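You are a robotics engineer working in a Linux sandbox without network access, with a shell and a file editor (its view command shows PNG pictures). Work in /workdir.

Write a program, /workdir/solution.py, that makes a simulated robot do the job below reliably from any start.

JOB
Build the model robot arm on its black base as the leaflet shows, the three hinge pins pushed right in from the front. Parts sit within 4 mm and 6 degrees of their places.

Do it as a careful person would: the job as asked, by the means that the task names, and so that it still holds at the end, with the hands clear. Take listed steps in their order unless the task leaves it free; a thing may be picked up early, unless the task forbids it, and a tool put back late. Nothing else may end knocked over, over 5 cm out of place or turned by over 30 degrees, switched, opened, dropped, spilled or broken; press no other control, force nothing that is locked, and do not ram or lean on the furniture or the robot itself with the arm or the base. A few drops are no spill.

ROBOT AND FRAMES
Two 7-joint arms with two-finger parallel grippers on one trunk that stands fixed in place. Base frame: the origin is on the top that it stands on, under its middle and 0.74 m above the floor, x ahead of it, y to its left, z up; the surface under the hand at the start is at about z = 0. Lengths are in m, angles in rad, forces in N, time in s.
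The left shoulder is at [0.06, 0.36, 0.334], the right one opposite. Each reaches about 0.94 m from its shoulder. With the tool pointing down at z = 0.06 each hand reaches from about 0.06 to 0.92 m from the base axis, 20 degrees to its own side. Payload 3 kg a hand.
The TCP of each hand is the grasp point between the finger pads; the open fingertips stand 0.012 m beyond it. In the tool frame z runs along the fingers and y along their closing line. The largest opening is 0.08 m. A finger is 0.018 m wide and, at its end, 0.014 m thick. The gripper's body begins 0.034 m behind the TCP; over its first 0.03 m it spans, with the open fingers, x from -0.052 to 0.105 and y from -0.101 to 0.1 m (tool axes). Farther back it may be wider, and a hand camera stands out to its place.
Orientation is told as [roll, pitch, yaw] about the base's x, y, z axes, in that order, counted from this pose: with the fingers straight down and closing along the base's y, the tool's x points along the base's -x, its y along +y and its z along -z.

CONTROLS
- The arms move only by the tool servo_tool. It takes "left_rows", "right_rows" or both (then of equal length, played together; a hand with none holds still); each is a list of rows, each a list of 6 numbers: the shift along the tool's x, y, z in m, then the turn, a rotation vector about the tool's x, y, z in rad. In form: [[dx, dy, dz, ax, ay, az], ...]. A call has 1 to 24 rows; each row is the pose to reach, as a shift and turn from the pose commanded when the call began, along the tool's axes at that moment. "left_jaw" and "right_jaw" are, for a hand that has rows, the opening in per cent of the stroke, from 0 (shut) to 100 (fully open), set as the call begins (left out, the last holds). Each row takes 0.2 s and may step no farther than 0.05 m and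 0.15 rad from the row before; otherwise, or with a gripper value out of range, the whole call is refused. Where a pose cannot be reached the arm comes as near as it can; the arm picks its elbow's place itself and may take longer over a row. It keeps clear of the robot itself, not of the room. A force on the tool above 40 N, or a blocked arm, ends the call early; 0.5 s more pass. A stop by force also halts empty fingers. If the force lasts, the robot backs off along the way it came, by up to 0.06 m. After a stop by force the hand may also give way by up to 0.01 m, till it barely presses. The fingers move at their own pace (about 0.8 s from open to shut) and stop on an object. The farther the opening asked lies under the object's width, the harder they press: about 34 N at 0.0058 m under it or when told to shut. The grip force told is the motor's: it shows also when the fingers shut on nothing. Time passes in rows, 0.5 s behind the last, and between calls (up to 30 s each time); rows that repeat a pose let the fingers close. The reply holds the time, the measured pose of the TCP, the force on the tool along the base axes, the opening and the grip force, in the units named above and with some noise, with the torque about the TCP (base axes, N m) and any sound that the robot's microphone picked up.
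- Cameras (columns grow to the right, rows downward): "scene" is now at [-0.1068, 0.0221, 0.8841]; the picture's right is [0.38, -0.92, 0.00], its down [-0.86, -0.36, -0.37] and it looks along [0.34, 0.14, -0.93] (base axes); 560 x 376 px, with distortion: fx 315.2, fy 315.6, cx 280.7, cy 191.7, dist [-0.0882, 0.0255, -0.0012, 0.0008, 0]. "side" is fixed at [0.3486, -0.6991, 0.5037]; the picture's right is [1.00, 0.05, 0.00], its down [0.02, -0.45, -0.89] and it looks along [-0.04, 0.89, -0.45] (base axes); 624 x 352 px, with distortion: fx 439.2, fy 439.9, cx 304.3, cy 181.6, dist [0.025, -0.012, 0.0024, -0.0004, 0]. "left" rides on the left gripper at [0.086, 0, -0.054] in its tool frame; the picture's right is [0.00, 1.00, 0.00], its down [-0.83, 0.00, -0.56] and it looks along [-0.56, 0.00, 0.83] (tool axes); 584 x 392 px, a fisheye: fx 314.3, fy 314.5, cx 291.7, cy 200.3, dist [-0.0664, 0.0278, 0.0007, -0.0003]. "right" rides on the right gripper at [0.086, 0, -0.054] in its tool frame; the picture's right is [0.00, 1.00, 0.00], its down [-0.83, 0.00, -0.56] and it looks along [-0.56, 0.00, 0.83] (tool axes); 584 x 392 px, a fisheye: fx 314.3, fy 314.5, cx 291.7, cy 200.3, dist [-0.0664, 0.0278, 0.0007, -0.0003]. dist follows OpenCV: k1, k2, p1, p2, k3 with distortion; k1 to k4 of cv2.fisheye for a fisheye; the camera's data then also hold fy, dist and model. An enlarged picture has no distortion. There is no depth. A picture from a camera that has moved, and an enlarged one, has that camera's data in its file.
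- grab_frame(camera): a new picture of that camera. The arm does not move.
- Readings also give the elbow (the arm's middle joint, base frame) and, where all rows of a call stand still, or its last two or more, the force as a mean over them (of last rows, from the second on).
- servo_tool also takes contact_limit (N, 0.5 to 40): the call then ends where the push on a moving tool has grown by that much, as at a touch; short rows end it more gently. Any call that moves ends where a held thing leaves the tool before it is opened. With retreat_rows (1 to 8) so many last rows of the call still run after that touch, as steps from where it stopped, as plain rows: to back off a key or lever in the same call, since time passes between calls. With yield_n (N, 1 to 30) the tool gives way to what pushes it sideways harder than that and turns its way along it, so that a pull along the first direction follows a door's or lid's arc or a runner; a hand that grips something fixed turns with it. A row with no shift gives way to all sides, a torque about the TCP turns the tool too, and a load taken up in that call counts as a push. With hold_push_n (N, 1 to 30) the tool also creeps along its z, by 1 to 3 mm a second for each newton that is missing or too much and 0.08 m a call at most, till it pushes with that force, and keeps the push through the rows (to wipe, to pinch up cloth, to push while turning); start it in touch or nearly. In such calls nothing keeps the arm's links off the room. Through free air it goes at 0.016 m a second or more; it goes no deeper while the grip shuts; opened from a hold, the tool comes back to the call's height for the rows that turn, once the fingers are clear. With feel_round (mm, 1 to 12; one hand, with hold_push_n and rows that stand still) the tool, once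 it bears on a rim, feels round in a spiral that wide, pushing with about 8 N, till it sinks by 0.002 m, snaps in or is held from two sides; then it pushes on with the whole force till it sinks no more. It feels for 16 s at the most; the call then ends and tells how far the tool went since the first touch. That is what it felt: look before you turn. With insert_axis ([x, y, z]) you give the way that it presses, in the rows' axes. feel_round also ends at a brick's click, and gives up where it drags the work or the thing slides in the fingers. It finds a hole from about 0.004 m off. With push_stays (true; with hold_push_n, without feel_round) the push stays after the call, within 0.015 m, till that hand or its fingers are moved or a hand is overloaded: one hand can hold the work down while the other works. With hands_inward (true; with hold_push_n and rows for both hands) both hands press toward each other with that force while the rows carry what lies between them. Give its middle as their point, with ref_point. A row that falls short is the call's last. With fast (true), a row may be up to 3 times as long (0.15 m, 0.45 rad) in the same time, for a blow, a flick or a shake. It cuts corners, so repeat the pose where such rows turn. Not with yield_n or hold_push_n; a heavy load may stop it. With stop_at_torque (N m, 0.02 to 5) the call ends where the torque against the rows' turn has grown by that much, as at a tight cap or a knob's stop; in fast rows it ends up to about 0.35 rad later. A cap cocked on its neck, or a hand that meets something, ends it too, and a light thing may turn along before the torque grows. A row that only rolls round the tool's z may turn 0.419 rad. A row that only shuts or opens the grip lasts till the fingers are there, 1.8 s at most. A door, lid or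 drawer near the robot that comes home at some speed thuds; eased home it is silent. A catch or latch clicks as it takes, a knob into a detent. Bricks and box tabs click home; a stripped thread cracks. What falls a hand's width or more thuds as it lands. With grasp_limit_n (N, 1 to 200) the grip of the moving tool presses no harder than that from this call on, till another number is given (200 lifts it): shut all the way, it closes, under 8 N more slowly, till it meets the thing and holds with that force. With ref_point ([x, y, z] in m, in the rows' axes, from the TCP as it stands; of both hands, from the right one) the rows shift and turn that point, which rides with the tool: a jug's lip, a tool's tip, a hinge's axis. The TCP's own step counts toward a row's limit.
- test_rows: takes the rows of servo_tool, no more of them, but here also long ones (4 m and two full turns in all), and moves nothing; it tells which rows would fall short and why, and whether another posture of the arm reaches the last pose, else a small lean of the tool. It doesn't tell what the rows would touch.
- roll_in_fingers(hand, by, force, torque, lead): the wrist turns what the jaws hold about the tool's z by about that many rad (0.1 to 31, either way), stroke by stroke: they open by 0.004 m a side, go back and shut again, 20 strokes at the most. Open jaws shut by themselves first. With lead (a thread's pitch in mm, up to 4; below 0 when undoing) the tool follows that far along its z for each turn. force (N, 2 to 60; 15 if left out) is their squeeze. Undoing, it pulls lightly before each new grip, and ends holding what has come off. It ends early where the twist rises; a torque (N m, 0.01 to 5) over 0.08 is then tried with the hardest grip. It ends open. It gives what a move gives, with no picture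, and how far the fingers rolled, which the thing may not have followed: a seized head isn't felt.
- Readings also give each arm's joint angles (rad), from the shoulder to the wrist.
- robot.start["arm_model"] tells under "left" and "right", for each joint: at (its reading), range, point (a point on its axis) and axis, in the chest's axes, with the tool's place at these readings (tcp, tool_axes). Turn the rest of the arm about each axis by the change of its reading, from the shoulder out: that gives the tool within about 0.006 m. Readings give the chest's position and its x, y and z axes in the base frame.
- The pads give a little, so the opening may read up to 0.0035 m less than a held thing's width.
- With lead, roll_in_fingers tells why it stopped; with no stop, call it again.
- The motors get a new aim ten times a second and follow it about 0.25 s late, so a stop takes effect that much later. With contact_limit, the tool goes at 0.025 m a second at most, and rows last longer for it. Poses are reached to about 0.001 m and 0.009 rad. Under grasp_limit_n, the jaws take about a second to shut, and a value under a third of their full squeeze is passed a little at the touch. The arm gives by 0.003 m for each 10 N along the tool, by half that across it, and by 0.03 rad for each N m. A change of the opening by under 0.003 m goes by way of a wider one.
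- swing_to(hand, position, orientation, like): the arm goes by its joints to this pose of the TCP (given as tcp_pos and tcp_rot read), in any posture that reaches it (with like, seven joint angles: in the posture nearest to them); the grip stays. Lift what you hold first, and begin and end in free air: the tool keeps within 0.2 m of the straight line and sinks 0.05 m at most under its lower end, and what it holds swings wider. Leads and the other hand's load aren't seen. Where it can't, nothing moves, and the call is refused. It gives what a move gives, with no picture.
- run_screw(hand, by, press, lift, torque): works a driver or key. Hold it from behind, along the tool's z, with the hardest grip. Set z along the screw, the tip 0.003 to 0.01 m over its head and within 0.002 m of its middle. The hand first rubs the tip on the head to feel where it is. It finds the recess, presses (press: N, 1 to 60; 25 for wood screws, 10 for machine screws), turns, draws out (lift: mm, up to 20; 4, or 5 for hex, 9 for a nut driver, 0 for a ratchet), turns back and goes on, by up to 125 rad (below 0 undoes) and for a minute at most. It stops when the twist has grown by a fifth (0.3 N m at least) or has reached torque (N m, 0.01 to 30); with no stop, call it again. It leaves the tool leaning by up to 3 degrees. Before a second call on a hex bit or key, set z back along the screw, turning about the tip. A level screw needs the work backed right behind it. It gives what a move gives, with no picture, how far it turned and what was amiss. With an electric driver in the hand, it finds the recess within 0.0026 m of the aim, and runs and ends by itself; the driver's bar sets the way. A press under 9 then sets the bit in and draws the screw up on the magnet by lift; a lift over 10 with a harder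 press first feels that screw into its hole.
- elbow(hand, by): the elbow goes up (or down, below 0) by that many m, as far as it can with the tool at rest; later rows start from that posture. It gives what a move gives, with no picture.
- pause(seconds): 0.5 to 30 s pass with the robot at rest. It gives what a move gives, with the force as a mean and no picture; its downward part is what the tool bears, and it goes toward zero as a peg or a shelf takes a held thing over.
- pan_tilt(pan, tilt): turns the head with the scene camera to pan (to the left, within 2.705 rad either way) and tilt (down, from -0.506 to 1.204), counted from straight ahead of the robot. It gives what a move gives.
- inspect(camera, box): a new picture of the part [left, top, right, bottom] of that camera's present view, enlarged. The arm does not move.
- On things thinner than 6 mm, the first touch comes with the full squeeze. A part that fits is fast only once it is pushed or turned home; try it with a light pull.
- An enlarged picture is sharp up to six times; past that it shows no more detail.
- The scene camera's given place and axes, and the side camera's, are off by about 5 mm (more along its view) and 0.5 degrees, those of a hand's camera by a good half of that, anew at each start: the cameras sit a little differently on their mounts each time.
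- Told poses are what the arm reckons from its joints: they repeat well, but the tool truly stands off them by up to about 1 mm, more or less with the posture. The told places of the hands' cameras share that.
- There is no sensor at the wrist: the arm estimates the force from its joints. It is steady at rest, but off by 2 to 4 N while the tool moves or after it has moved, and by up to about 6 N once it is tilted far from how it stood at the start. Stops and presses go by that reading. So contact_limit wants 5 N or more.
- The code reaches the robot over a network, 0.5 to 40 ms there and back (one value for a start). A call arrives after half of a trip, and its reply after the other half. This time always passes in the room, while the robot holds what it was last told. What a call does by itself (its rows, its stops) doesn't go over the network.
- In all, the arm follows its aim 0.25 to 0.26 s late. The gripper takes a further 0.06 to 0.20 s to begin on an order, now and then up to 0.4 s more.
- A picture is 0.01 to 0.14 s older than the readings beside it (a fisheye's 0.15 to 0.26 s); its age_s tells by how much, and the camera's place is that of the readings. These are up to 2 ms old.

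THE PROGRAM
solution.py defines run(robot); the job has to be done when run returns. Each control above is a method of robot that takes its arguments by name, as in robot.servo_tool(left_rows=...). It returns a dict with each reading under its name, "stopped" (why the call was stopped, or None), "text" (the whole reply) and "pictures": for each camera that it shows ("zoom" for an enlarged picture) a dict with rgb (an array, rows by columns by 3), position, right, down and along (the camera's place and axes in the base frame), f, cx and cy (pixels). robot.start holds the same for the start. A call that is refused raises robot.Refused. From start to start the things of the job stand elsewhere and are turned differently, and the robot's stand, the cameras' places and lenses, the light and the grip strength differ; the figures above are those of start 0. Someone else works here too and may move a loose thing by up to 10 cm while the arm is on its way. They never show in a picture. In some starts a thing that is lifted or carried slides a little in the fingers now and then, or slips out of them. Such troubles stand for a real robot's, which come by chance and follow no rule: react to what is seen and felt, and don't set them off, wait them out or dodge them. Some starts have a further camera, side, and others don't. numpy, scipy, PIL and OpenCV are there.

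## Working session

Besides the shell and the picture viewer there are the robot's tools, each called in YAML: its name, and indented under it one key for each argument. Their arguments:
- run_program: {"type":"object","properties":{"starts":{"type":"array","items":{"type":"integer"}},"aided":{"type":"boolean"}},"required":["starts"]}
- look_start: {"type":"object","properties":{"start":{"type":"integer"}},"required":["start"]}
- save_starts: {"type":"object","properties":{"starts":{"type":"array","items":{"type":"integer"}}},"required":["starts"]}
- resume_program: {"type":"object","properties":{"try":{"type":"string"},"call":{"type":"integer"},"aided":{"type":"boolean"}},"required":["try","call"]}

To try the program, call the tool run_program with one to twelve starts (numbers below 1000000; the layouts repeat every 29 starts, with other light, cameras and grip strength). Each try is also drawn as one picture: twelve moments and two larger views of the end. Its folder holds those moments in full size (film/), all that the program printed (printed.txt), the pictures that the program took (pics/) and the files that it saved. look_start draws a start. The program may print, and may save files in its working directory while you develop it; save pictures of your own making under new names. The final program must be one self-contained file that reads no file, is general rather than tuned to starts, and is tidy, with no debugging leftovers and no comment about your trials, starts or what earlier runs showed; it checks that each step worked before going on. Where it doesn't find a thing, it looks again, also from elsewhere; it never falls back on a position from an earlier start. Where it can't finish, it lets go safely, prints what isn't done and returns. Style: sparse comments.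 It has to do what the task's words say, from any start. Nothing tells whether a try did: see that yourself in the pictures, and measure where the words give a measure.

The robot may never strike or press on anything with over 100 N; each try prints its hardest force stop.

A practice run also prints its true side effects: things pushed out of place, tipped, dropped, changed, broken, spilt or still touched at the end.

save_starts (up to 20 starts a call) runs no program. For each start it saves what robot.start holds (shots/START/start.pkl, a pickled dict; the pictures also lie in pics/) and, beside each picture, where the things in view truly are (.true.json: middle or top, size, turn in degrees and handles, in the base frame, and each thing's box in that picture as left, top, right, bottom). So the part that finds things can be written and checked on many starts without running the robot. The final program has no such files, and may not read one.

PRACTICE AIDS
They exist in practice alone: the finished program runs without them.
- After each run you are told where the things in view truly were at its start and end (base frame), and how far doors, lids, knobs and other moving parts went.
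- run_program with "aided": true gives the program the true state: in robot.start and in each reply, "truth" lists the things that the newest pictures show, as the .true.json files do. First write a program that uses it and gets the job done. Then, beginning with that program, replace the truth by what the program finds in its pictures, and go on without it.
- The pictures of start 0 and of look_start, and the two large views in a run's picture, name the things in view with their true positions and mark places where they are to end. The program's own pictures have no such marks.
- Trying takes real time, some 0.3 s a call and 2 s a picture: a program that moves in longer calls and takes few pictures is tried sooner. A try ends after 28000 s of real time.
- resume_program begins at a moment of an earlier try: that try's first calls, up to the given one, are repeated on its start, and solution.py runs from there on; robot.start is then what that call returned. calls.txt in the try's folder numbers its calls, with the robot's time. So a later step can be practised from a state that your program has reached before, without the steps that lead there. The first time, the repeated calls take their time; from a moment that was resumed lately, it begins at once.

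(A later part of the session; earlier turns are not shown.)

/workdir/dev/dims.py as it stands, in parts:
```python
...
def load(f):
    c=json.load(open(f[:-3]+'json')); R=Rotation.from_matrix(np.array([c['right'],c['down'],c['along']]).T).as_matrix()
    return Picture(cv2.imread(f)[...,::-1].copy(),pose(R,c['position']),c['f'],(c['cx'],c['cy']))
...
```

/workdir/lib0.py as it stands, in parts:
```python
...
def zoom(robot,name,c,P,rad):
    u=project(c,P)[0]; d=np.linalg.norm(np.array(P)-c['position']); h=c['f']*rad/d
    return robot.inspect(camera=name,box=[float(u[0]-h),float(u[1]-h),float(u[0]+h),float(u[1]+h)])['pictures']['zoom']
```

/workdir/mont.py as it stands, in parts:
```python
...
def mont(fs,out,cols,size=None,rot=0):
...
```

```bash
cd /workdir && cat kin1.py dev/ov.py dev/dims.py truth.py mont.py lib0.py solution.py
```

```text
import numpy as np
from scipy.spatial.transform import Rotation as Rot
def _rot(a,i,j):
    a=np.asarray(a,float); R=np.zeros(a.shape+(3,3)); k=3-i-j
    R[...,k,k]=1; R[...,i,i]=R[...,j,j]=np.cos(a); R[...,j,i]=np.sin(a); R[...,i,j]=-np.sin(a); return R
def rx(a): return _rot(a,1,2)
def ry(a): return _rot(a,2,0)
def rz(a): return _rot(a,0,1)
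UPPER=np.array([0.0825,0,0.316]); FORE=np.array([-0.0825,0,0.384]); HAND=np.array([-0.088,0,0.207])
class Kin:
    def __init__(s,start,name):
        m=start['arm_model'][name]; s.lo,s.hi=np.array(m['range']).T
        s.S=np.array(m['point'][0])+start['chest position']; g=np.sign(m['axis'][0][2]); s.sign=np.array([g,1,g,1,g,1,g])
    def frames(s,q):
        q=np.atleast_2d(q)*s.sign; R=[rz(q[:,0])]
        for i in range(1,7): R.append(R[-1]@(ry if i%2 else rz)(q[:,i]))
        S=np.broadcast_to(s.S,(len(q),3)); E=S+R[2]@UPPER; W=E+R[3]@FORE; T=W+R[5]@HAND
        return np.stack([S,S,S,E,W,W,T],1),np.stack(R,1)
    def ik(s,p,R,n=120):
        q7=np.linspace(s.lo[6],s.hi[6],n)*s.sign[6]; R6=R@rz(-q7); v=p-R6@HAND-s.S
        a,b=np.linalg.norm(UPPER),np.linalg.norm(FORE)
        c=((v*v).sum(1)-a*a-b*b)/(2*a*b); ok=abs(c)<1
        q7,R6,v,c=q7[ok],R6[ok],v[ok],c[ok]
        q4=np.arccos(c)+np.arctan2(UPPER[0],UPPER[2])-np.arctan2(FORE[0],FORE[2])
        v4=ry(-q4)@UPPER+FORE; v6=np.einsum('nji,nj->ni',R6,v); sn=-v6[:,1]/v4[:,0]; ok=abs(sn)<1
        q7,R6,q4,v4,v6,sn=[x[ok] for x in (q7,R6,q4,v4,v6,sn)]; out=[]
        for q5 in (np.arcsin(sn),np.where(sn>0,np.pi,-np.pi)-np.arcsin(sn)):
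            q6=np.arctan2(v4[:,0]*np.cos(q5),v4[:,2])-np.arctan2(v6[:,0],v6[:,2]); q6=(q6+1.8)%(2*np.pi)-1.8
            R3=R6@ry(-q6)@rz(-q5)@ry(-q4)
            for g in (1,-1):
                q2=g*np.arccos(np.clip(R3[:,2,2],-1,1)); q1=np.arctan2(g*R3[:,1,2],g*R3[:,0,2]); q3=np.arctan2(g*R3[:,2,1],-g*R3[:,2,0])
                out.append(np.stack([q1,q2,q3,q4,q5,q6,q7],1)*s.sign)
        q=np.concatenate(out); return q[((q>s.lo)&(q<s.hi)).all(1)]
import sys; sys.path.insert(0,'/workdir')
import pickle,numpy as np,cv2
from kin1 import *; from lib0 import project
from mont import mont
LINKS=[ # frame, spheres (mm) in zero-posture axes from that frame's origin
(0,[(0,0,-170,58),(0,-5,-115,58),(0,-30,-60,58),(0,-35,0,58),(0,-72,0,57)]),
(1,[(0,35,0,58),(0,72,0,57),(0,30,60,58),(0,5,115,58),(0,0,170,57)]),
(2,[(0,0,215,57),(25,15,262,57),(82,28,316,54),(82,58,316,52),(55,35,290,54)]),
(3,[(0,-28,0,54),(0,-58,0,52),(-35,-32,35,54),(-75,-8,70,56),(-82,0,115,56)]),
(4,[(0,0,-220,56),(0,40,-185,42),(0,72,-150,32),(0,85,-110,28),(0,88,-70,30),(0,80,-25,40),(0,78,0,50),(0,40,0,50)]),
(5,[(0,-8,0,50),(-45,0,-5,48),(-88,0,-38,46),(-88,0,0,48),(-88,0,45,46)]),
(6,[(0,0,-125,46),(0,-58,-122,36)])]

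COL=[(255,0,0),(0,200,0),(0,0,255),(255,160,0),(255,0,255),(0,200,200),(120,60,0)]
ims=[]
st,out=pickle.load(open('/workdir/runs/009_start17/data.pkl','rb'))
for s,cam in ((1,'scene'),(4,'scene'),(3,'scene'),(10,'side')):
    d=pickle.load(open(f'/workdir/shots/{s}/start.pkl','rb')); c=d['pictures'][cam]; im=cv2.resize(c['rgb'],None,fx=2,fy=2,interpolation=cv2.INTER_CUBIC)
    for n in('left','right'):
        K=Kin(d,n); P,R=K.frames(d[n+'_joint angles'])
        for k,sp in LINKS:
            m=np.zeros(im.shape[:2],np.uint8)
            for x in sp:
                X=P[0,k]+R[0,k]@(np.array(x[:3])*[1,K.sign[0],1])/1e3
                v=np.random.randn(300,3); v=X+v/np.linalg.norm(v,axis=1)[:,None]*x[3]/1e3
                w=(v-c['position']); w/=np.linalg.norm(w,axis=1)[:,None]; v=v[w@c['along']>0.55]
                if len(v)>5: cv2.fillConvexPoly(m,cv2.convexHull((project(c,v)*2).astype(np.int32)),1)
            cv2.drawContours(im,cv2.findContours(m,0,1)[0],-1,COL[k],2)
    ims.append(im)
mont(ims,'/workdir/pics/a.png',2,900)
import sys,pickle,json; sys.path.insert(0,'/workdir')
exec(open('/workdir/src/a_geom.py').read()); exec(open('/workdir/src/c_vision.py').read())
from truth import things
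from mont import mont
from scipy.spatial import cKDTree
np.set_printoptions(precision=2,suppress=True,linewidth=200)
def load(f):
    c=json.load(open(f[:-3]+'json')); R=Rotation.from_matrix(np.array([c['right'],c['down'],c['along']]).T).as_matrix()
    return Picture(cv2.imread(f)[...,::-1].copy(),pose(R,c['position']),c['f'],(c['cx'],c['cy']))
def draw(e,T,tol=0.3e-3,scale=1):
    im=cv2.resize(e.picture.rgb,None,fx=scale,fy=scale,interpolation=cv2.INTER_CUBIC); im=(255*(im/255.)**0.75).astype(np.uint8); m,s=e.match(T,tol)
    for u,k in zip(e.picture.project(apply(T,e.local)),s): cv2.circle(im,tuple(int(x) for x in ((u+.5)*scale-.5)*16),16,(0,255,0) if k>0.4 else (255,0,0),-1,cv2.LINE_AA,4)
    return im
D={
'model base':(dict(x0=-72,x1=60,hy=50,h=16,r=32,hb=34,p=13,hx=-54,hr=6.5),lambda x0,x1,hy,h,r,hb,p,hx,hr:Shape([box((x0,x1),hy,(0,h),bevel=.6),lathe([(r,h-1),(r,hb)],bevel=.6),box(p,p,(hb-1,64),bevel=1)],[mouth(circle(hr)+[hx,0],2,h,1)]),lambda:([6,0,-32],None)),
'turret':(dict(r=31,hd=24,hx=24,hy=20,c=6,px=18.7,py=10.7,hz=52,hr=4.6,e=64),lambda r,hd,hx,hy,c,px,py,hz,hr,e:Shape([lathe([(r,0),(r,hd)],bevel=.8),box(hx,hy,(hd-1,e),bevel=.6)]+[prism([(-hx,hd-1),(hx,hd-1),(hx,70-c),(hx-c,70),(c-hx,70),(-hx,70-c)],1,(s*py,s*hy),bevel=.6) for s in(-1,1)],[mouth(circle(hr)+[0,hz],1,s*hy,s,(1,2,3)) for s in(-1,1)]+[mouth(rectangle(px,py+.3),2,e,1,(1,))]),lambda:([0,0,-35],None)),
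'lower arm':(dict(hx=18,hy=10,c=2,h=31,hr=4.6),lambda hx,hy,c,h,hr:Shape([prism(rectangle(hx,55,c),1,(-hy,hy),bevel=1)],[mouth(circle(hr)+[0,t*h],1,s*hy,s) for s in(-1,1) for t in(-1,1)]),lambda:([0,0,0],rx(np.pi/2))),
'elbow housing':(dict(hx=24,hy=20,h=78,c=4,r=16,s0=52,s1=66,sy=16,sc=4,mx=-54,mr=6.5,hz=16,hr=4.6),lambda hx,hy,h,c,r,s0,s1,sy,sc,mx,mr,hz,hr:Shape([prism([(-hx,c),(c-hx,0),(hx-c,0),(hx,c),(hx,h),(-hx,h)],1,(-hy,hy),bevel=.6),lathe([(r,h-1),(r,90)],bevel=.8),prism([(-hx+1,-sy),(-hx+1,sy),(-70+sc,sy),(-70,sy-sc),(-70,sc-sy),(-70+sc,-sy)],2,(s0,s1),bevel=.8)],[mouth(circle(hr)+[0,hz],1,s*hy,s) for s in(-1,1)]+[mouth(circle(mr),2,90,1,(1,)),mouth(circle(mr)+[mx,0],2,s1,1,(2,))]),lambda:([23,0,-45],None)),
'forearm':(dict(b0=-21,b1=21,hb=16,ty=10,tz=12,hx=37,hr=4.6,bev=3,tb=1),lambda b0,b1,hb,ty,tz,hx,hr,bev,tb:Shape([box((b0,b1),hb,hb,bevel=bev),box(53,ty,tz,bevel=tb)],[mouth(circle(hr)+[hx,0],1,s*ty,s,(1,)) for s in(-1,1)]),lambda:([0,0,0],None)),
'wrist housing':(dict(hy=20,hz=18,cx=52,r=10.5,hx=16,hr=4.6),lambda hy,hz,cx,r,hx,hr:Shape([prism(np.r_[circle(hy)+[52,0],[(0,hy),(0,-hy)]],2,(-hz,hz),bevel=.6)],[mouth(circle(hr)+[hx,0],1,s*hy,s) for s in(-1,1)]+[mouth(circle(r)+[cx,0],2,hz,1)]),lambda:([-36,0,0],None)),
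'axis motor':(dict(r=14,c=2,z0=10,z1=15,rp=6,rt=4,zt=3),lambda r,c,z0,z1,rp,rt,zt:Shape([lathe([(r,z0),(r,40-c),(r-c,40)]),lathe([(rt,0),(rp,zt),(rp,z0+1)])],[mouth(circle(r),2,z1,1,(0,))]),lambda:([0,0,-20],None)),
'tool flange':(dict(r=15,z0=24,rs=10,c=1.5,r1=7.5,t=.8),lambda r,z0,rs,c,r1,t:Shape([lathe([(r,z0),(r,36-t),(r-t,36)]),lathe([(rs-c,0),(rs,c),(rs,z0+1)])],[mouth(circle(r1),2,36,1)]),lambda:([0,0,-18],None)),
'hinge pin':(dict(r=9,h=13,c=1.2,rs=4,zt=6,rt=1.3),lambda r,h,c,rs,zt,rt:Shape([lathe([(r-c,56),(r,56-c),(r,56-h)]),lathe([(rt,0),(rs,zt),(rs,57-h)])]),lambda:([0,0,-28],rx(np.pi/2))),
'stylus':(dict(r=7,h=18,c=2,rs=5),lambda r,h,c,rs:Shape([lathe([(r-c,84),(r,84-c),(r,84-h)]),lathe([(rs,32),(rs,85-h)])]),lambda:([0,0,-42],None)),
}
S=pickle.load(open('/workdir/shots7.pkl','rb'))
if __name__=='__main__':
  ims=[]
  for name in sys.argv[1:]:
    name=[k for k in D if k.startswith(name)][0]
    par,make,off=D[name]; par={k:float(v) for k,v in par.items()}; pics=[]; Ts=[]
    for n,s,l,f in S:
        if n!=name: continue
        t=[t for t in things(s) if t['name']==n][0]; o,R=off()
        pics.append(load(f)); Ts.append(pose(rz(t['yaw']*DEG)@(np.eye(3) if R is None else R),t['centre'])@pose(None,np.array(o)*MM))
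    T0=list(Ts); keys=list(par)
    for it in range(7):
        sh=make(**par); pert=[make(**{**par,k:par[k]+0.2}) for k in keys]
        H=np.eye(len(keys))*3; g=np.zeros(len(keys)); fits=[]
        reach=[5,4,3,2,1.5,1,1][it]*MM
        for i,p in enumerate(pics):
            pr=spread(3,0.4); pr[5,5]=spread(3,1)[5,5]
            F=Fit(sh,T0[i],[(p,())],pr,8*MM,count=1000,finest=reach); fits.append(F); e=F.edges[0]; miss,sure=e.match(F.T,reach/2.5)
            J=e.slopes(F.T,F.about)*1e-3; uv=p.project(apply(F.T,e.local)); cols=[]
            for q in pert:
                X,Tn,_,_=q.outline(apply(inv(F.T),p.eye),0); u2=p.project(apply(F.T,X)); t2=unit(p.project(apply(F.T,X+Tn*MM))-u2)
                _,j=cKDTree(u2).query(uv); n2=t2[j][:,::-1]*[1,-1]; cs=dot(n2,e.normal); nn=unit(n2*np.sign(cs)[:,None]+e.normal)
                d=dot(u2[j]-uv,nn)*e.pixel*1e3/0.2; cols.append(np.where((abs(cs)>.95)&(abs(d)<1.6),d,0))
            B=np.array(cols).T; w=sure/0.3**2*0.3; J=J*1e3; J[:,3:]*=1e3
            Hp=(J*w[:,None]).T@J+pr*np.outer(*[np.r_[[1e-3]*3,[1]*3]]*2); Hx=(J*w[:,None]).T@B
            H+=(B*w[:,None]).T@B-Hx.T@np.linalg.solve(Hp,Hx); g+=B.T@(w*miss*1e3)
        d=np.linalg.solve(H,g)
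        for k,x in zip(keys,d): par[k]+=np.clip(x,-2,2)
    print(name,{k:round(float(v),2) for k,v in par.items()}); print('  sd',np.sqrt(np.diag(np.linalg.inv(H)))); print('  score',np.array([F.score for F in fits]))
    ims+=[draw(F.edges[0],F.T) for F in fits]
  mont(ims[:15],'/workdir/pics/a.png',5,400)
import json,glob,pickle
def things(s):
    out=[]
    for f in sorted(glob.glob(f'/workdir/shots/{s}/pics/*.true.json')):
        for t in json.load(open(f))['things']:
            if not any(o['name']==t['name'] and o['centre']==t['centre'] for o in out): out.append(t)
    return out
if __name__=='__main__':
    for s in range(40):
        T=things(s); d=pickle.load(open(f'/workdir/shots/{s}/start.pkl','rb'))
        print(s,len(T),'side' in d['pictures'],d['left_tcp_pos'],d['right_tcp_pos'],[ (t['name'][:6],t['centre'][:2],t['yaw']) for t in T if t['name'] in('model base','leaflet','stylus')], [t['yaw'] for t in T if t['name']=='hinge pin'][:1])
    import numpy as np, collections
    D=collections.defaultdict(list)
    for s in range(40):
        for t in things(s): D[t['name']].append(t['centre']+t['size']+[t['tilt'],t['yaw']])
    np.set_printoptions(precision=3,suppress=True,linewidth=200)
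    for k,v in D.items():
        v=np.array(v); print(k,len(v)); print('  ',v.min(0)); print('  ',v.max(0))
import sys,glob
from PIL import Image
def mont(fs,out,cols,size=None,rot=0):
    ims=[Image.open(f).convert('RGB') if isinstance(f,str) else Image.fromarray(f) for f in fs]
    if rot: ims=[i.rotate(rot) for i in ims]
    w=size or ims[0].size[0]
    ims=[i.resize((w,int(i.size[1]*w/i.size[0])),Image.LANCZOS) for i in ims]
    h=max(i.size[1] for i in ims)
    W=Image.new('RGB',(cols*w,h*((len(ims)+cols-1)//cols)))
    for j,im in enumerate(ims): W.paste(im,(w*(j%cols),h*(j//cols)))
    W.save(out)
import numpy as np
from scipy.spatial.transform import Rotation as Rot
R0=np.diag([-1.,1.,-1.])
def rpy2R(r): return Rot.from_euler('xyz',r).as_matrix()@R0
def R2rpy(R): return Rot.from_matrix(R@R0.T).as_euler('xyz')
class Arm:
    def __init__(s,robot,name):
        s.robot=robot; s.name=name; r=robot.start
        s.p=np.array(r[name+'_tcp_pos'],float); s.R=rpy2R(r[name+'_tcp_rot']); s.last=r
    def go(s,p,R=None,jaw=None,step=0.04,hold=0,**kw):
        p=np.array(p,float); R=s.R if R is None else R
        rv=Rot.from_matrix(s.R.T@R).as_rotvec()
        n=max(1,int(np.ceil(max(np.linalg.norm(p-s.p)/step,np.linalg.norm(rv)/0.14))))
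        P=[(s.p+(p-s.p)*k/n,s.R@Rot.from_rotvec(rv*k/n).as_matrix()) for k in range(1,n+1)]
        P+= [P[-1]]*hold
        while P:
            c,P=P[:24],P[24:]
            rows=[list(s.R.T@(a-s.p))+list(Rot.from_matrix(s.R.T@b).as_rotvec()) for a,b in c]
            a={s.name+'_rows':[[float(x) for x in r] for r in rows]}
            if jaw is not None: a[s.name+'_jaw']=jaw
            r=s.robot.servo_tool(**a,**kw); s.last=r
            if r['stopped']:
                print('stopped',r['stopped'])
                s.p=np.array(r[s.name+'_tcp_pos'],float); s.R=rpy2R(r[s.name+'_tcp_rot']); return r
            s.p,s.R=c[-1]
        return r
def project(c,P):
    P=np.atleast_2d(P)-np.array(c['position'])
    x,y,z=P@np.array(c['right']),P@np.array(c['down']),P@np.array(c['along'])
    if c.get('model')=='fisheye':
        r=np.hypot(x,y)+1e-12; t=np.arctan2(r,z); k=c['dist']
        d=t*(1+k[0]*t**2+k[1]*t**4+k[2]*t**6+k[3]*t**8)/r
        a,b=x*d,y*d
    else:
        a,b=x/z,y/z
        if c.get('model')=='radial':
            k1,k2,p1,p2,k3=c['dist']; r2=a*a+b*b; g=1+k1*r2+k2*r2**2+k3*r2**3
            a,b=a*g+2*p1*a*b+p2*(r2+2*a*a),b*g+p1*(r2+2*b*b)+2*p2*a*b
    return np.stack([c['f']*a+c['cx'],c.get('fy',c['f'])*b+c['cy']],1)
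def zoom(robot,name,c,P,rad):
    u=project(c,P)[0]; d=np.linalg.norm(np.array(P)-c['position']); h=c['f']*rad/d
    return robot.inspect(camera=name,box=[float(u[0]-h),float(u[1]-h),float(u[0]+h),float(u[1]+h)])['pictures']['zoom']
import numpy as np
from scipy.spatial.transform import Rotation as Rot
R0=np.diag([-1.,1.,-1.])
def rpy2R(r): return Rot.from_euler('xyz',r).as_matrix()@R0
def R2rpy(R): return Rot.from_matrix(R@R0.T).as_euler('xyz')
class Arm:
    def __init__(s,robot,name):
        s.robot=robot; s.name=name; r=robot.start
        s.p=np.array(r[name+'_tcp_pos'],float); s.R=rpy2R(r[name+'_tcp_rot']); s.last=r
    def go(s,p,R=None,jaw=None,step=0.04,hold=0,**kw):
        p=np.array(p,float); R=s.R if R is None else R
        rv=Rot.from_matrix(s.R.T@R).as_rotvec()
        n=max(1,int(np.ceil(max(np.linalg.norm(p-s.p)/step,np.linalg.norm(rv)/0.14))))
        P=[(s.p+(p-s.p)*k/n,s.R@Rot.from_rotvec(rv*k/n).as_matrix()) for k in range(1,n+1)]
        P+= [P[-1]]*hold
        while P:
            c,P=P[:24],P[24:]
            rows=[list(s.R.T@(a-s.p))+list(Rot.from_matrix(s.R.T@b).as_rotvec()) for a,b in c]
            a={s.name+'_rows':[[float(x) for x in r] for r in rows]}
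            if jaw is not None: a[s.name+'_jaw']=jaw
            r=s.robot.servo_tool(**a,**kw); s.last=r
            if r['stopped']:
                print('stopped',r['stopped'])
                s.p=np.array(r[s.name+'_tcp_pos'],float); s.R=rpy2R(r[s.name+'_tcp_rot']); return r
            s.p,s.R=c[-1]
        return r
def project(c,P):
    P=np.atleast_2d(P)-np.array(c['position'])
    x,y,z=P@np.array(c['right']),P@np.array(c['down']),P@np.array(c['along'])
    if c.get('model')=='fisheye':
        r=np.hypot(x,y)+1e-12; t=np.arctan2(r,z); k=c['dist']
        d=t*(1+k[0]*t**2+k[1]*t**4+k[2]*t**6+k[3]*t**8)/r
        a,b=x*d,y*d
    else:
        a,b=x/z,y/z
        if c.get('model')=='radial':
            k1,k2,p1,p2,k3=c['dist']; r2=a*a+b*b; g=1+k1*r2+k2*r2**2+k3*r2**3
            a,b=a*g+2*p1*a*b+p2*(r2+2*a*a),b*g+p1*(r2+2*b*b)+2*p2*a*b
    return np.stack([c['f']*a+c['cx'],c.get('fy',c['f'])*b+c['cy']],1)
def zoom(robot,name,c,P,rad):
    u=project(c,P)[0]; d=np.linalg.norm(np.array(P)-c['position']); h=c['f']*rad/d
    return robot.inspect(camera=name,box=[float(u[0]-h),float(u[1]-h),float(u[0]+h),float(u[1]+h)])['pictures']['zoom']
import numpy as np
from scipy.spatial.transform import Rotation as Rot
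def _rot(a,i,j):
    a=np.asarray(a,float); R=np.zeros(a.shape+(3,3)); k=3-i-j
    R[...,k,k]=1; R[...,i,i]=R[...,j,j]=np.cos(a); R[...,j,i]=np.sin(a); R[...,i,j]=-np.sin(a); return R
def rx(a): return _rot(a,1,2)
def ry(a): return _rot(a,2,0)
def rz(a): return _rot(a,0,1)
UPPER=np.array([0.0825,0,0.316]); FORE=np.array([-0.0825,0,0.384]); HAND=np.array([-0.088,0,0.207])
class Kin:
    def __init__(s,start,name):
        m=start['arm_model'][name]; s.lo,s.hi=np.array(m['range']).T
        s.S=np.array(m['point'][0])+start['chest position']; g=np.sign(m['axis'][0][2]); s.sign=np.array([g,1,g,1,g,1,g])
    def frames(s,q):
        q=np.atleast_2d(q)*s.sign; R=[rz(q[:,0])]
        for i in range(1,7): R.append(R[-1]@(ry if i%2 else rz)(q[:,i]))
        S=np.broadcast_to(s.S,(len(q),3)); E=S+R[2]@UPPER; W=E+R[3]@FORE; T=W+R[5]@HAND
        return np.stack([S,S,S,E,W,W,T],1),np.stack(R,1)
    def ik(s,p,R,n=120):
        q7=np.linspace(s.lo[6],s.hi[6],n)*s.sign[6]; R6=R@rz(-q7); v=p-R6@HAND-s.S
        a,b=np.linalg.norm(UPPER),np.linalg.norm(FORE)
        c=((v*v).sum(1)-a*a-b*b)/(2*a*b); ok=abs(c)<1
        q7,R6,v,c=q7[ok],R6[ok],v[ok],c[ok]
        q4=np.arccos(c)+np.arctan2(UPPER[0],UPPER[2])-np.arctan2(FORE[0],FORE[2])
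        v4=ry(-q4)@UPPER+FORE; v6=np.einsum('nji,nj->ni',R6,v); sn=-v6[:,1]/v4[:,0]; ok=abs(sn)<1
        q7,R6,q4,v4,v6,sn=[x[ok] for x in (q7,R6,q4,v4,v6,sn)]; out=[]
        for q5 in (np.arcsin(sn),np.where(sn>0,np.pi,-np.pi)-np.arcsin(sn)):
            q6=np.arctan2(v4[:,0]*np.cos(q5),v4[:,2])-np.arctan2(v6[:,0],v6[:,2]); q6=(q6+1.8)%(2*np.pi)-1.8
            R3=R6@ry(-q6)@rz(-q5)@ry(-q4)
            for g in (1,-1):
                q2=g*np.arccos(np.clip(R3[:,2,2],-1,1)); q1=np.arctan2(g*R3[:,1,2],g*R3[:,0,2]); q3=np.arctan2(g*R3[:,2,1],-g*R3[:,2,0])
                out.append(np.stack([q1,q2,q3,q4,q5,q6,q7],1)*s.sign)
        q=np.concatenate(out); return q[((q>s.lo)&(q<s.hi)).all(1)]
import pickle
def run(robot):
    K={n:Kin(robot.start,n) for n in('left','right')}; out=[]
    for n,g in(('left',1),('right',-1)):
        a=Arm(robot,n); a.go([a.p[0]-0.03,a.p[1],0.45])
        q=np.array([g*0.9,-0.5,0,1.85,0,1.5,0])*K[n].sign; P,R=K[n].frames(q)
        r=robot.swing_to(hand=n,position=[float(x) for x in P[0,6]],orientation=[float(x) for x in R2rpy(R[0,6])],like=[float(x) for x in q])
    r=robot.pan_tilt(pan=0.25,tilt=1.15)
    r=robot.grab_frame(camera='scene'); c=r['pictures']['scene']; out.append(r)
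    for x in (0.13,0.45):
        for y in (-0.33,0.0,0.33,0.66):
            u=project(c,[[x+a,y+b,0] for a in(-.17,.17) for b in(-.17,.17)]); m=u.mean(0); h=np.ptp(u,axis=0).max()/2
            m=np.clip(m,h,[560-h,376-h])
            out.append(robot.inspect(camera='scene',box=[float(v) for v in np.r_[m-h,m+h]]))
    out.append(robot.inspect(camera='scene',box=[100,0,460,200]))
    if 'side' in robot.start['pictures']: out.append(robot.inspect(camera='side',box=[0,0,300,352]))
    for n in K: out.append(robot.grab_frame(camera=n))
    pickle.dump((robot.start,out),open('data.pkl','wb'))
```

View /workdir/start0/pics/000_scene.png

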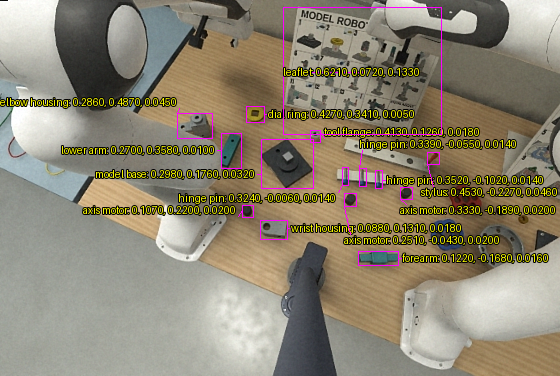

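```bash
cd /workdir && ls runs/005_start0/pics runs/009_start17 runs/009_start17/pics pics; cat shots/0/pics/000_scene.true.json | head -c 2500; python -c "
import pickle
d=pickle.load(open('shots/0/start.pkl','rb'))
print(d.keys()); print(d['arm_model']['left']); print(d['arm_model']['right']['range']); print({k:v for k,v in d['pictures']['left'].items() if k!='rgb'}); print(d['text'])"; which gcc g++ cc; python -c "import numba" 
```

```text
pics:
a.png
b.png
c.png
d.png
sc0.png
sc1.png
sc2.png

runs/005_start0/pics:
000_left.json
000_left.png
000_right.json
000_right.png
000_scene.json
000_scene.png
000_side.json
000_side.png
005_left.json
005_left.png
006_zoom.json
006_zoom.png
007_zoom.json
007_zoom.png
008_zoom.json
008_zoom.png
009_zoom.json
009_zoom.png
010_zoom.json
010_zoom.png
011_zoom.json
011_zoom.png
012_zoom.json
012_zoom.png
013_zoom.json
013_zoom.png
014_zoom.json
014_zoom.png
015_zoom.json
015_zoom.png
016_zoom.json
016_zoom.png
017_zoom.json
017_zoom.png
018_zoom.json
018_zoom.png
019_zoom.json
019_zoom.png
020_zoom.json
020_zoom.png

runs/009_start17:
calls.txt
data.pkl
film
film.png
pics
printed.txt
solution.py

runs/009_start17/pics:
000_left.json
000_left.png
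000_right.json
000_right.png
000_scene.json
000_scene.png
000_side.json
000_side.png
007_scene.json
007_scene.png
008_zoom.json
008_zoom.png
009_zoom.json
009_zoom.png
010_zoom.json
010_zoom.png
011_zoom.json
011_zoom.png
012_zoom.json
012_zoom.png
013_zoom.json
013_zoom.png
014_zoom.json
014_zoom.png
015_zoom.json
015_zoom.png
016_zoom.json
016_zoom.png
017_zoom.json
017_zoom.png
018_left.json
018_left.png
019_right.json
019_right.png
{"time_s": 0.0, "things": [{"name": "model base", "centre": [0.298, 0.176, 0.032], "size": [0.132, 0.1, 0.064], "yaw": -122.0, "tilt": 0, "foot_top_z": [0.0, 0.064], "box": [261, 139, 313, 188]}, {"name": "dial ring", "centre": [0.427, 0.341, 0.005], "size": [0.059, 0.059, 0.01], "yaw": -165.0, "tilt": 0, "foot_top_z": [0.0, 0.01], "box": [246, 106, 264, 122]}, {"name": "turret", "centre": [0.162, 0.505, 0.035], "size": [0.062, 0.062, 0.07], "yaw": 41.0, "tilt": 0, "foot_top_z": [0.0, 0.07]}, {"name": "lower arm", "centre": [0.27, 0.358, 0.01], "size": [0.036, 0.02, 0.11], "yaw": -86.0, "tilt": 90, "foot_top_z": [0.0, 0.02], "box": [221, 133, 241, 168]}, {"name": "elbow housing", "centre": [0.286, 0.487, 0.045], "size": [0.094, 0.04, 0.09], "yaw": -56.0, "tilt": 0, "foot_top_z": [0.0, 0.09], "box": [177, 113, 212, 138]}, {"name": "forearm", "centre": [0.122, -0.168, 0.016], "size": [0.106, 0.032, 0.032], "yaw": 112.0, "tilt": 0, "foot_top_z": [0.0, 0.032], "box": [358, 251, 398, 265]}, {"name": "wrist housing", "centre": [0.088, 0.131, 0.018], "size": [0.072, 0.04, 0.036], "yaw": 106.0, "tilt": 0, "foot_top_z": [0.0, 0.036], "box": [260, 220, 287, 239]}, {"name": "hinge pin", "centre": [0.324, -0.006, 0.014], "size": [0.018, 0.018, 0.056], "yaw": -74.0, "tilt": 90, "foot_top_z": [0.004, 0.024], "box": [342, 167, 348, 185]}, {"name": "hinge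 pin", "centre": [0.339, -0.055, 0.014], "size": [0.018, 0.018, 0.056], "yaw": -74.0, "tilt": 90, "foot_top_z": [0.004, 0.024], "box": [359, 168, 366, 186]}, {"name": "hinge pin", "centre": [0.352, -0.102, 0.014], "size": [0.018, 0.018, 0.056], "yaw": -74.0, "tilt": 90, "foot_top_z": [0.004, 0.024], "box": [375, 170, 382, 188]}, {"name": "axis motor", "centre": [0.333, -0.189, 0.02], "size": [0.028, 0.028, 0.04], "yaw": 30.0, "tilt": 0, "foot_top_z": [0.0, 0.04], "box": [400, 187, 412, 199]}, {"name": "axis motor", "centre": [0.107, 0.22, 0.02], "size": [0.028, 0.028, 0.04], "yaw": -47.0, "tilt": 0, "foot_top_z": [0.0, 0.04], "box": [242, 205, 253, 217]}, {"name": "axis motor", "centre": [0.251, -0.043, 0.02], "size": [0.028, 0.028, 0.04], "yaw": 31.0, "tilt": 0, "foot_top_z": [0.0, 0.04], "box": [344, 193, 356, 206]}, {"name": "tool flange", "centre": [0.413, 0.126, 0.018], "size": [0.03, 0.03, 0.036], "yaw": 53.0, "tilt": 0, "foot_top_z": [0.0, 0.036], "box": [310, 130, 320, 142]}, {"name": "stylus", "centre": [0.453, -0.227, 0.046], "size": [0.014, 0.014, 0.084], "yaw": -85.0, "tilt": 0, "foot_top_z": [0.004, 0.088], "dict_keys(['stopped', 'text', 'time', 'left_tcp_pos', 'left_tcp_rot', 'left_contact_force', 'left_wrist_torque', 'left_grip_width', 'left_grip_force', 'left_joint angles', 'left_elbow', 'right_tcp_pos', 'right_tcp_rot', 'right_contact_force', 'right_wrist_torque', 'right_grip_width', 'right_grip_force', 'right_joint angles', 'right_elbow', 'chest position', 'chest axes', 'head pan, tilt', 'pictures', 'arm_model'])
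{'at': [-0.22969, -0.33214, 0.03037, 2.6248, 0.01449, 0.84945, -0.21171], 'range': [[-2.86234, 2.86234], [-1.72788, 1.72788], [-2.86234, 2.86234], [0.10472, 3.03687], [-2.86234, 2.86234], [-0.57596, 3.12414], [-3.64774, 2.07694]], 'point': [[0.06, 0.36, 0.0], [0.06, 0.36, 0.0], [-0.0403, 0.3365, 0.2988], [0.0361, 0.3518, 0.3257], [0.3716, 0.4221, 0.1338], [0.3716, 0.4221, 0.1338], [0.4576, 0.4404, 0.0267]], 'axis': [[0.0, 0.0, -1.0], [-0.2277, 0.9737, 0.0], [0.3175, 0.0743, -0.9453], [-0.1996, 0.9798, 0.0099], [-0.7341, -0.1562, 0.6609], [-0.209, 0.9779, -0.001], [0.0005, 0.0011, 1.0]], 'slides': [False, False, False, False, False, False, False], 'tcp': [0.4575, 0.4403, -0.0733], 'tool_axes': [[-1.0, 0.0012, 0.0005], [0.0012, 1.0, -0.0011], [-0.0005, -0.0011, -1.0]]}
[[-2.86234, 2.86234], [-1.72788, 1.72788], [-2.86234, 2.86234], [0.10472, 3.03687], [-2.86234, 2.86234], [-0.57596, 3.12414], [-3.64774, 2.07694]]
{'position': array([0.3709, 0.4409, 0.3153]), 'right': array([ 1.5e-03,  1.0e+00, -1.0e-04]), 'down': array([ 0.8279, -0.0013,  0.5609]), 'along': array([ 0.5609, -0.001 , -0.8279]), 'f': 314.3, 'cx': 291.7, 'cy': 200.3, 'fy': 314.5, 'dist': array([-0.0664,  0.0278,  0.0007, -0.0003]), 'model': 'fisheye', 'age_s': 0.235}
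time: 0.0
left_tcp_pos: [0.4572, 0.4404, 0.2606]
left_tcp_rot: [-0.002, 0.0, 0.0]
left_contact_force: [0.0, 0.0, 0.0]
left_wrist_torque: [0.0, 0.0, 0.0]
left_grip_width: 0.0799
left_grip_force: 0.0
left_joint angles: [-0.23, -0.332, 0.03, 2.625, 0.014, 0.85, -0.211]
left_elbow: [0.036, 0.3521, 0.66]
right_tcp_pos: [0.5685, -0.0226, 0.2853]
right_tcp_rot: [0.0, 0.0, -0.002]
right_contact_force: [0.0, 0.0, 0.0]
right_wrist_torque: [0.0, 0.0, 0.0]
right_grip_width: 0.0799
right_grip_force: 0.1
right_joint angles: [0.501, 0.229, 0.091, 1.894, -0.024, 1.019, 0.602]
right_elbow: [0.1898, -0.2808, 0.6231]
chest position: [-0.0, -0.0, 0.3339]
chest axes: [[1.0, 0.0004, 0.0], [-0.0004, 1.0, 0.0], [0.0, 0.0, 1.0]]
head pan, tilt: [0.394, 1.196]which: no gcc in (/usr/local/sbin:/usr/local/bin:/usr/sbin:/usr/bin:/sbin:/bin)
which: no g++ in (/usr/local/sbin:/usr/local/bin:/usr/sbin:/usr/bin:/sbin:/bin)
which: no cc in (/usr/local/sbin:/usr/local/bin:/usr/sbin:/usr/bin:/sbin:/bin)
Traceback (most recent call last):
  File "<string>", line 1, in <module>
    import numba
ModuleNotFoundError: No module named 'numba'
```

```bash
cd /workdir && python -c "
from mont import mont
import glob
fs=sorted(glob.glob('runs/005_start0/pics/*zoom.png'))
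print(fs)
mont(fs,'pics/a.png',5,400)
import pickle
S=pickle.load(open('shots7.pkl','rb'))
for x in S: print(x)
"
```

```text
['runs/005_start0/pics/006_zoom.png', 'runs/005_start0/pics/007_zoom.png', 'runs/005_start0/pics/008_zoom.png', 'runs/005_start0/pics/009_zoom.png', 'runs/005_start0/pics/010_zoom.png', 'runs/005_start0/pics/011_zoom.png', 'runs/005_start0/pics/012_zoom.png', 'runs/005_start0/pics/013_zoom.png', 'runs/005_start0/pics/014_zoom.png', 'runs/005_start0/pics/015_zoom.png', 'runs/005_start0/pics/016_zoom.png', 'runs/005_start0/pics/017_zoom.png', 'runs/005_start0/pics/018_zoom.png', 'runs/005_start0/pics/019_zoom.png', 'runs/005_start0/pics/020_zoom.png']
('turret', 4, 'turret 0 0.55', '/workdir/runs/007_start4/pics/009_zoom.png')
('turret', 4, 'turret 180 0.55', '/workdir/runs/007_start4/pics/015_zoom.png')
('turret', 4, 'turret 0 -0.2', '/workdir/runs/007_start4/pics/021_zoom.png')
('turret', 4, 'turret 180 -0.2', '/workdir/runs/007_start4/pics/027_zoom.png')
('turret', 4, 'turret 45 -0.2', '/workdir/runs/007_start4/pics/033_zoom.png')
('turret', 4, 'turret 225 -0.2', '/workdir/runs/007_start4/pics/039_zoom.png')
('lower arm', 4, 'lower arm 0 0.5', '/workdir/runs/007_start4/pics/045_zoom.png')
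('lower arm', 4, 'lower arm 180 -0.2', '/workdir/runs/007_start4/pics/053_zoom.png')
('lower arm', 4, 'lower arm 270 -0.2', '/workdir/runs/007_start4/pics/059_zoom.png')
('elbow housing', 4, 'elbow housing 180 0.55', '/workdir/runs/007_start4/pics/065_zoom.png')
('elbow housing', 4, 'elbow housing 0 -0.3', '/workdir/runs/007_start4/pics/071_zoom.png')
('elbow housing', 4, 'elbow housing 90 -0.3', '/workdir/runs/007_start4/pics/077_zoom.png')
('elbow housing', 4, 'elbow housing 315 -0.3', '/workdir/runs/007_start4/pics/083_zoom.png')
('model base', 4, 'model base 0 0.55', '/workdir/runs/007_start4/pics/092_zoom.png')
('model base', 4, 'model base 180 0.55', '/workdir/runs/007_start4/pics/098_zoom.png')
('model base', 4, 'model base 0 -0.35', '/workdir/runs/007_start4/pics/104_zoom.png')
('model base', 4, 'model base 180 -0.35', '/workdir/runs/007_start4/pics/112_zoom.png')
('model base', 4, 'model base 270 -0.35', '/workdir/runs/007_start4/pics/118_zoom.png')
('wrist housing', 4, 'wrist housing 270 -0.3', '/workdir/runs/007_start4/pics/123_zoom.png')
('forearm', 4, 'forearm 90 -0.3', '/workdir/runs/007_start4/pics/133_zoom.png')
('axis motor', 4, 'axis motor 0 0.5', '/workdir/runs/007_start4/pics/139_zoom.png')
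('axis motor', 4, 'axis motor 180 -0.5', '/workdir/runs/007_start4/pics/145_zoom.png')
('tool flange', 4, 'tool flange 0 0.5', '/workdir/runs/007_start4/pics/151_zoom.png')
('tool flange', 4, 'tool flange 180 -0.5', '/workdir/runs/007_start4/pics/157_zoom.png')
('hinge pin', 4, 'hinge pin 90 0.55', '/workdir/runs/007_start4/pics/162_zoom.png')
('hinge pin', 4, 'hinge pin 0 -0.3', '/workdir/runs/007_start4/pics/168_zoom.png')
('hinge pin', 4, 'hinge pin 180 -0.3', '/workdir/runs/007_start4/pics/176_zoom.png')
('hinge pin', 4, 'hinge pin 270 -0.3', '/workdir/runs/007_start4/pics/181_zoom.png')
('lower arm', 24, 'lower arm 0 0.5', '/workdir/runs/007_start24/pics/009_zoom.png')
('lower arm', 24, 'lower arm 180 0.5', '/workdir/runs/007_start24/pics/016_zoom.png')
('lower arm', 24, 'lower arm 180 -0.2', '/workdir/runs/007_start24/pics/022_zoom.png')
('lower arm', 24, 'lower arm 270 -0.2', '/workdir/runs/007_start24/pics/028_zoom.png')
('elbow housing', 24, 'elbow housing 180 0.55', '/workdir/runs/007_start24/pics/034_zoom.png')
('elbow housing', 24, 'elbow housing 0 -0.3', '/workdir/runs/007_start24/pics/040_zoom.png')
('elbow housing', 24, 'elbow housing 315 -0.3', '/workdir/runs/007_start24/pics/048_zoom.png')
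('model base', 24, 'model base 0 0.55', '/workdir/runs/007_start24/pics/057_zoom.png')
('model base', 24, 'model base 180 0.55', '/workdir/runs/007_start24/pics/063_zoom.png')
('model base', 24, 'model base 90 -0.35', '/workdir/runs/007_start24/pics/069_zoom.png')
('model base', 24, 'model base 180 -0.35', '/workdir/runs/007_start24/pics/075_zoom.png')
('wrist housing', 24, 'wrist housing 270 -0.3', '/workdir/runs/007_start24/pics/087_zoom.png')
('forearm', 24, 'forearm 0 0.55', '/workdir/runs/007_start24/pics/093_zoom.png')
('forearm', 24, 'forearm 180 0.55', '/workdir/runs/007_start24/pics/099_zoom.png')
('forearm', 24, 'forearm 0 -0.3', '/workdir/runs/007_start24/pics/105_zoom.png')
('forearm', 24, 'forearm 180 -0.3', '/workdir/runs/007_start24/pics/111_zoom.png')
('axis motor', 24, 'axis motor 0 -0.5', '/workdir/runs/007_start24/pics/119_zoom.png')
('tool flange', 24, 'tool flange 180 -0.5', '/workdir/runs/007_start24/pics/127_zoom.png')
('hinge pin', 24, 'hinge pin 90 0.55', '/workdir/runs/007_start24/pics/133_zoom.png')
('hinge pin', 24, 'hinge pin 0 -0.3', '/workdir/runs/007_start24/pics/139_zoom.png')
('hinge pin', 24, 'hinge pin 270 -0.3', '/workdir/runs/007_start24/pics/145_zoom.png')
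('stylus', 24, 'stylus 180 -0.4', '/workdir/runs/007_start24/pics/150_zoom.png')
```

View /workdir/pics/a.png

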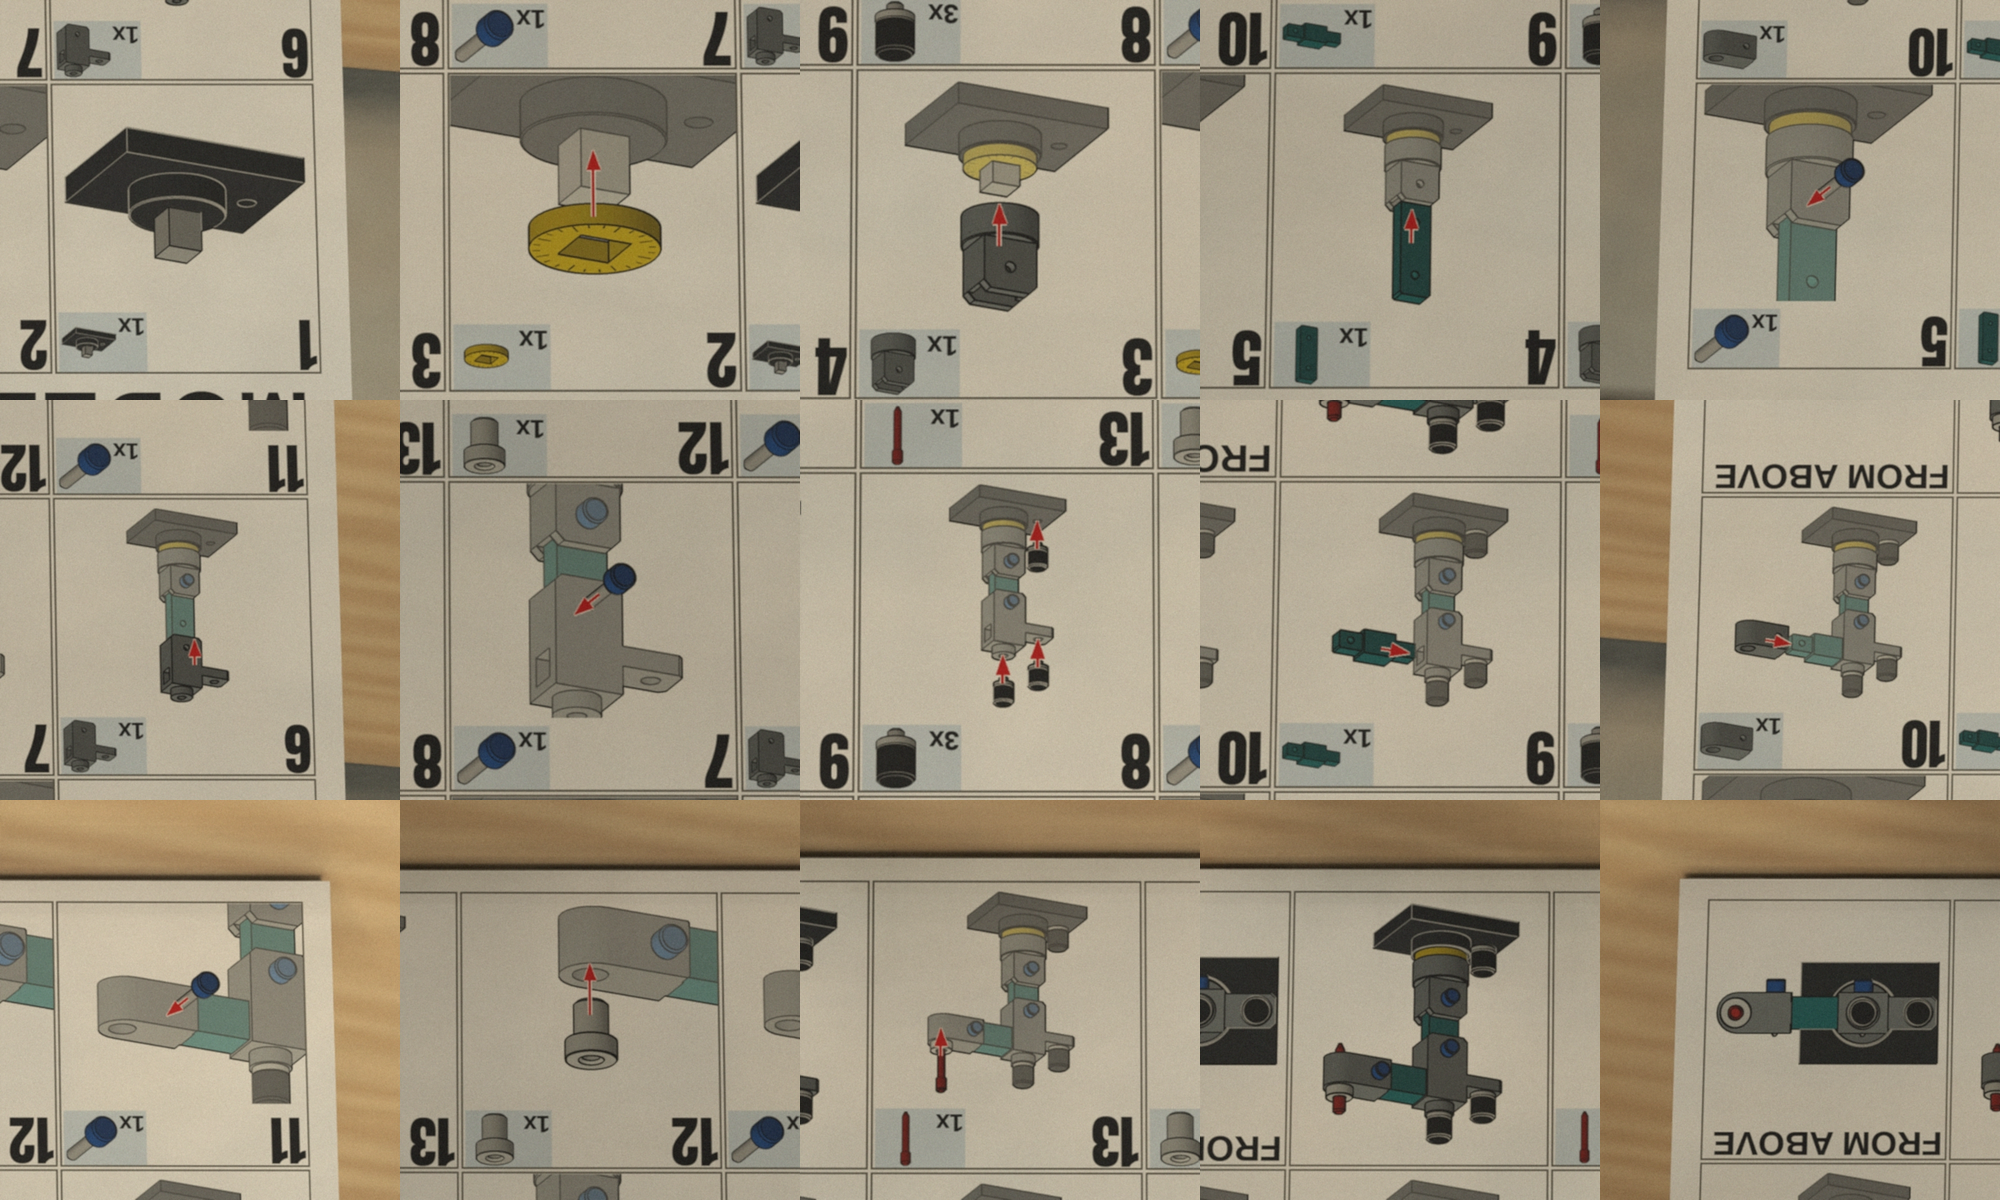

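```bash
cd /workdir && python -c "
from mont import mont
import pickle
S=pickle.load(open('shots7.pkl','rb'))
idx=[0,2,3,7,9,10,11,12,33,34,18,39,19,42,43,21,23,24,25,49]
mont([S[i][3] for i in idx],'pics/a.png',5,400,180)
"
```

```text
(no output)
```

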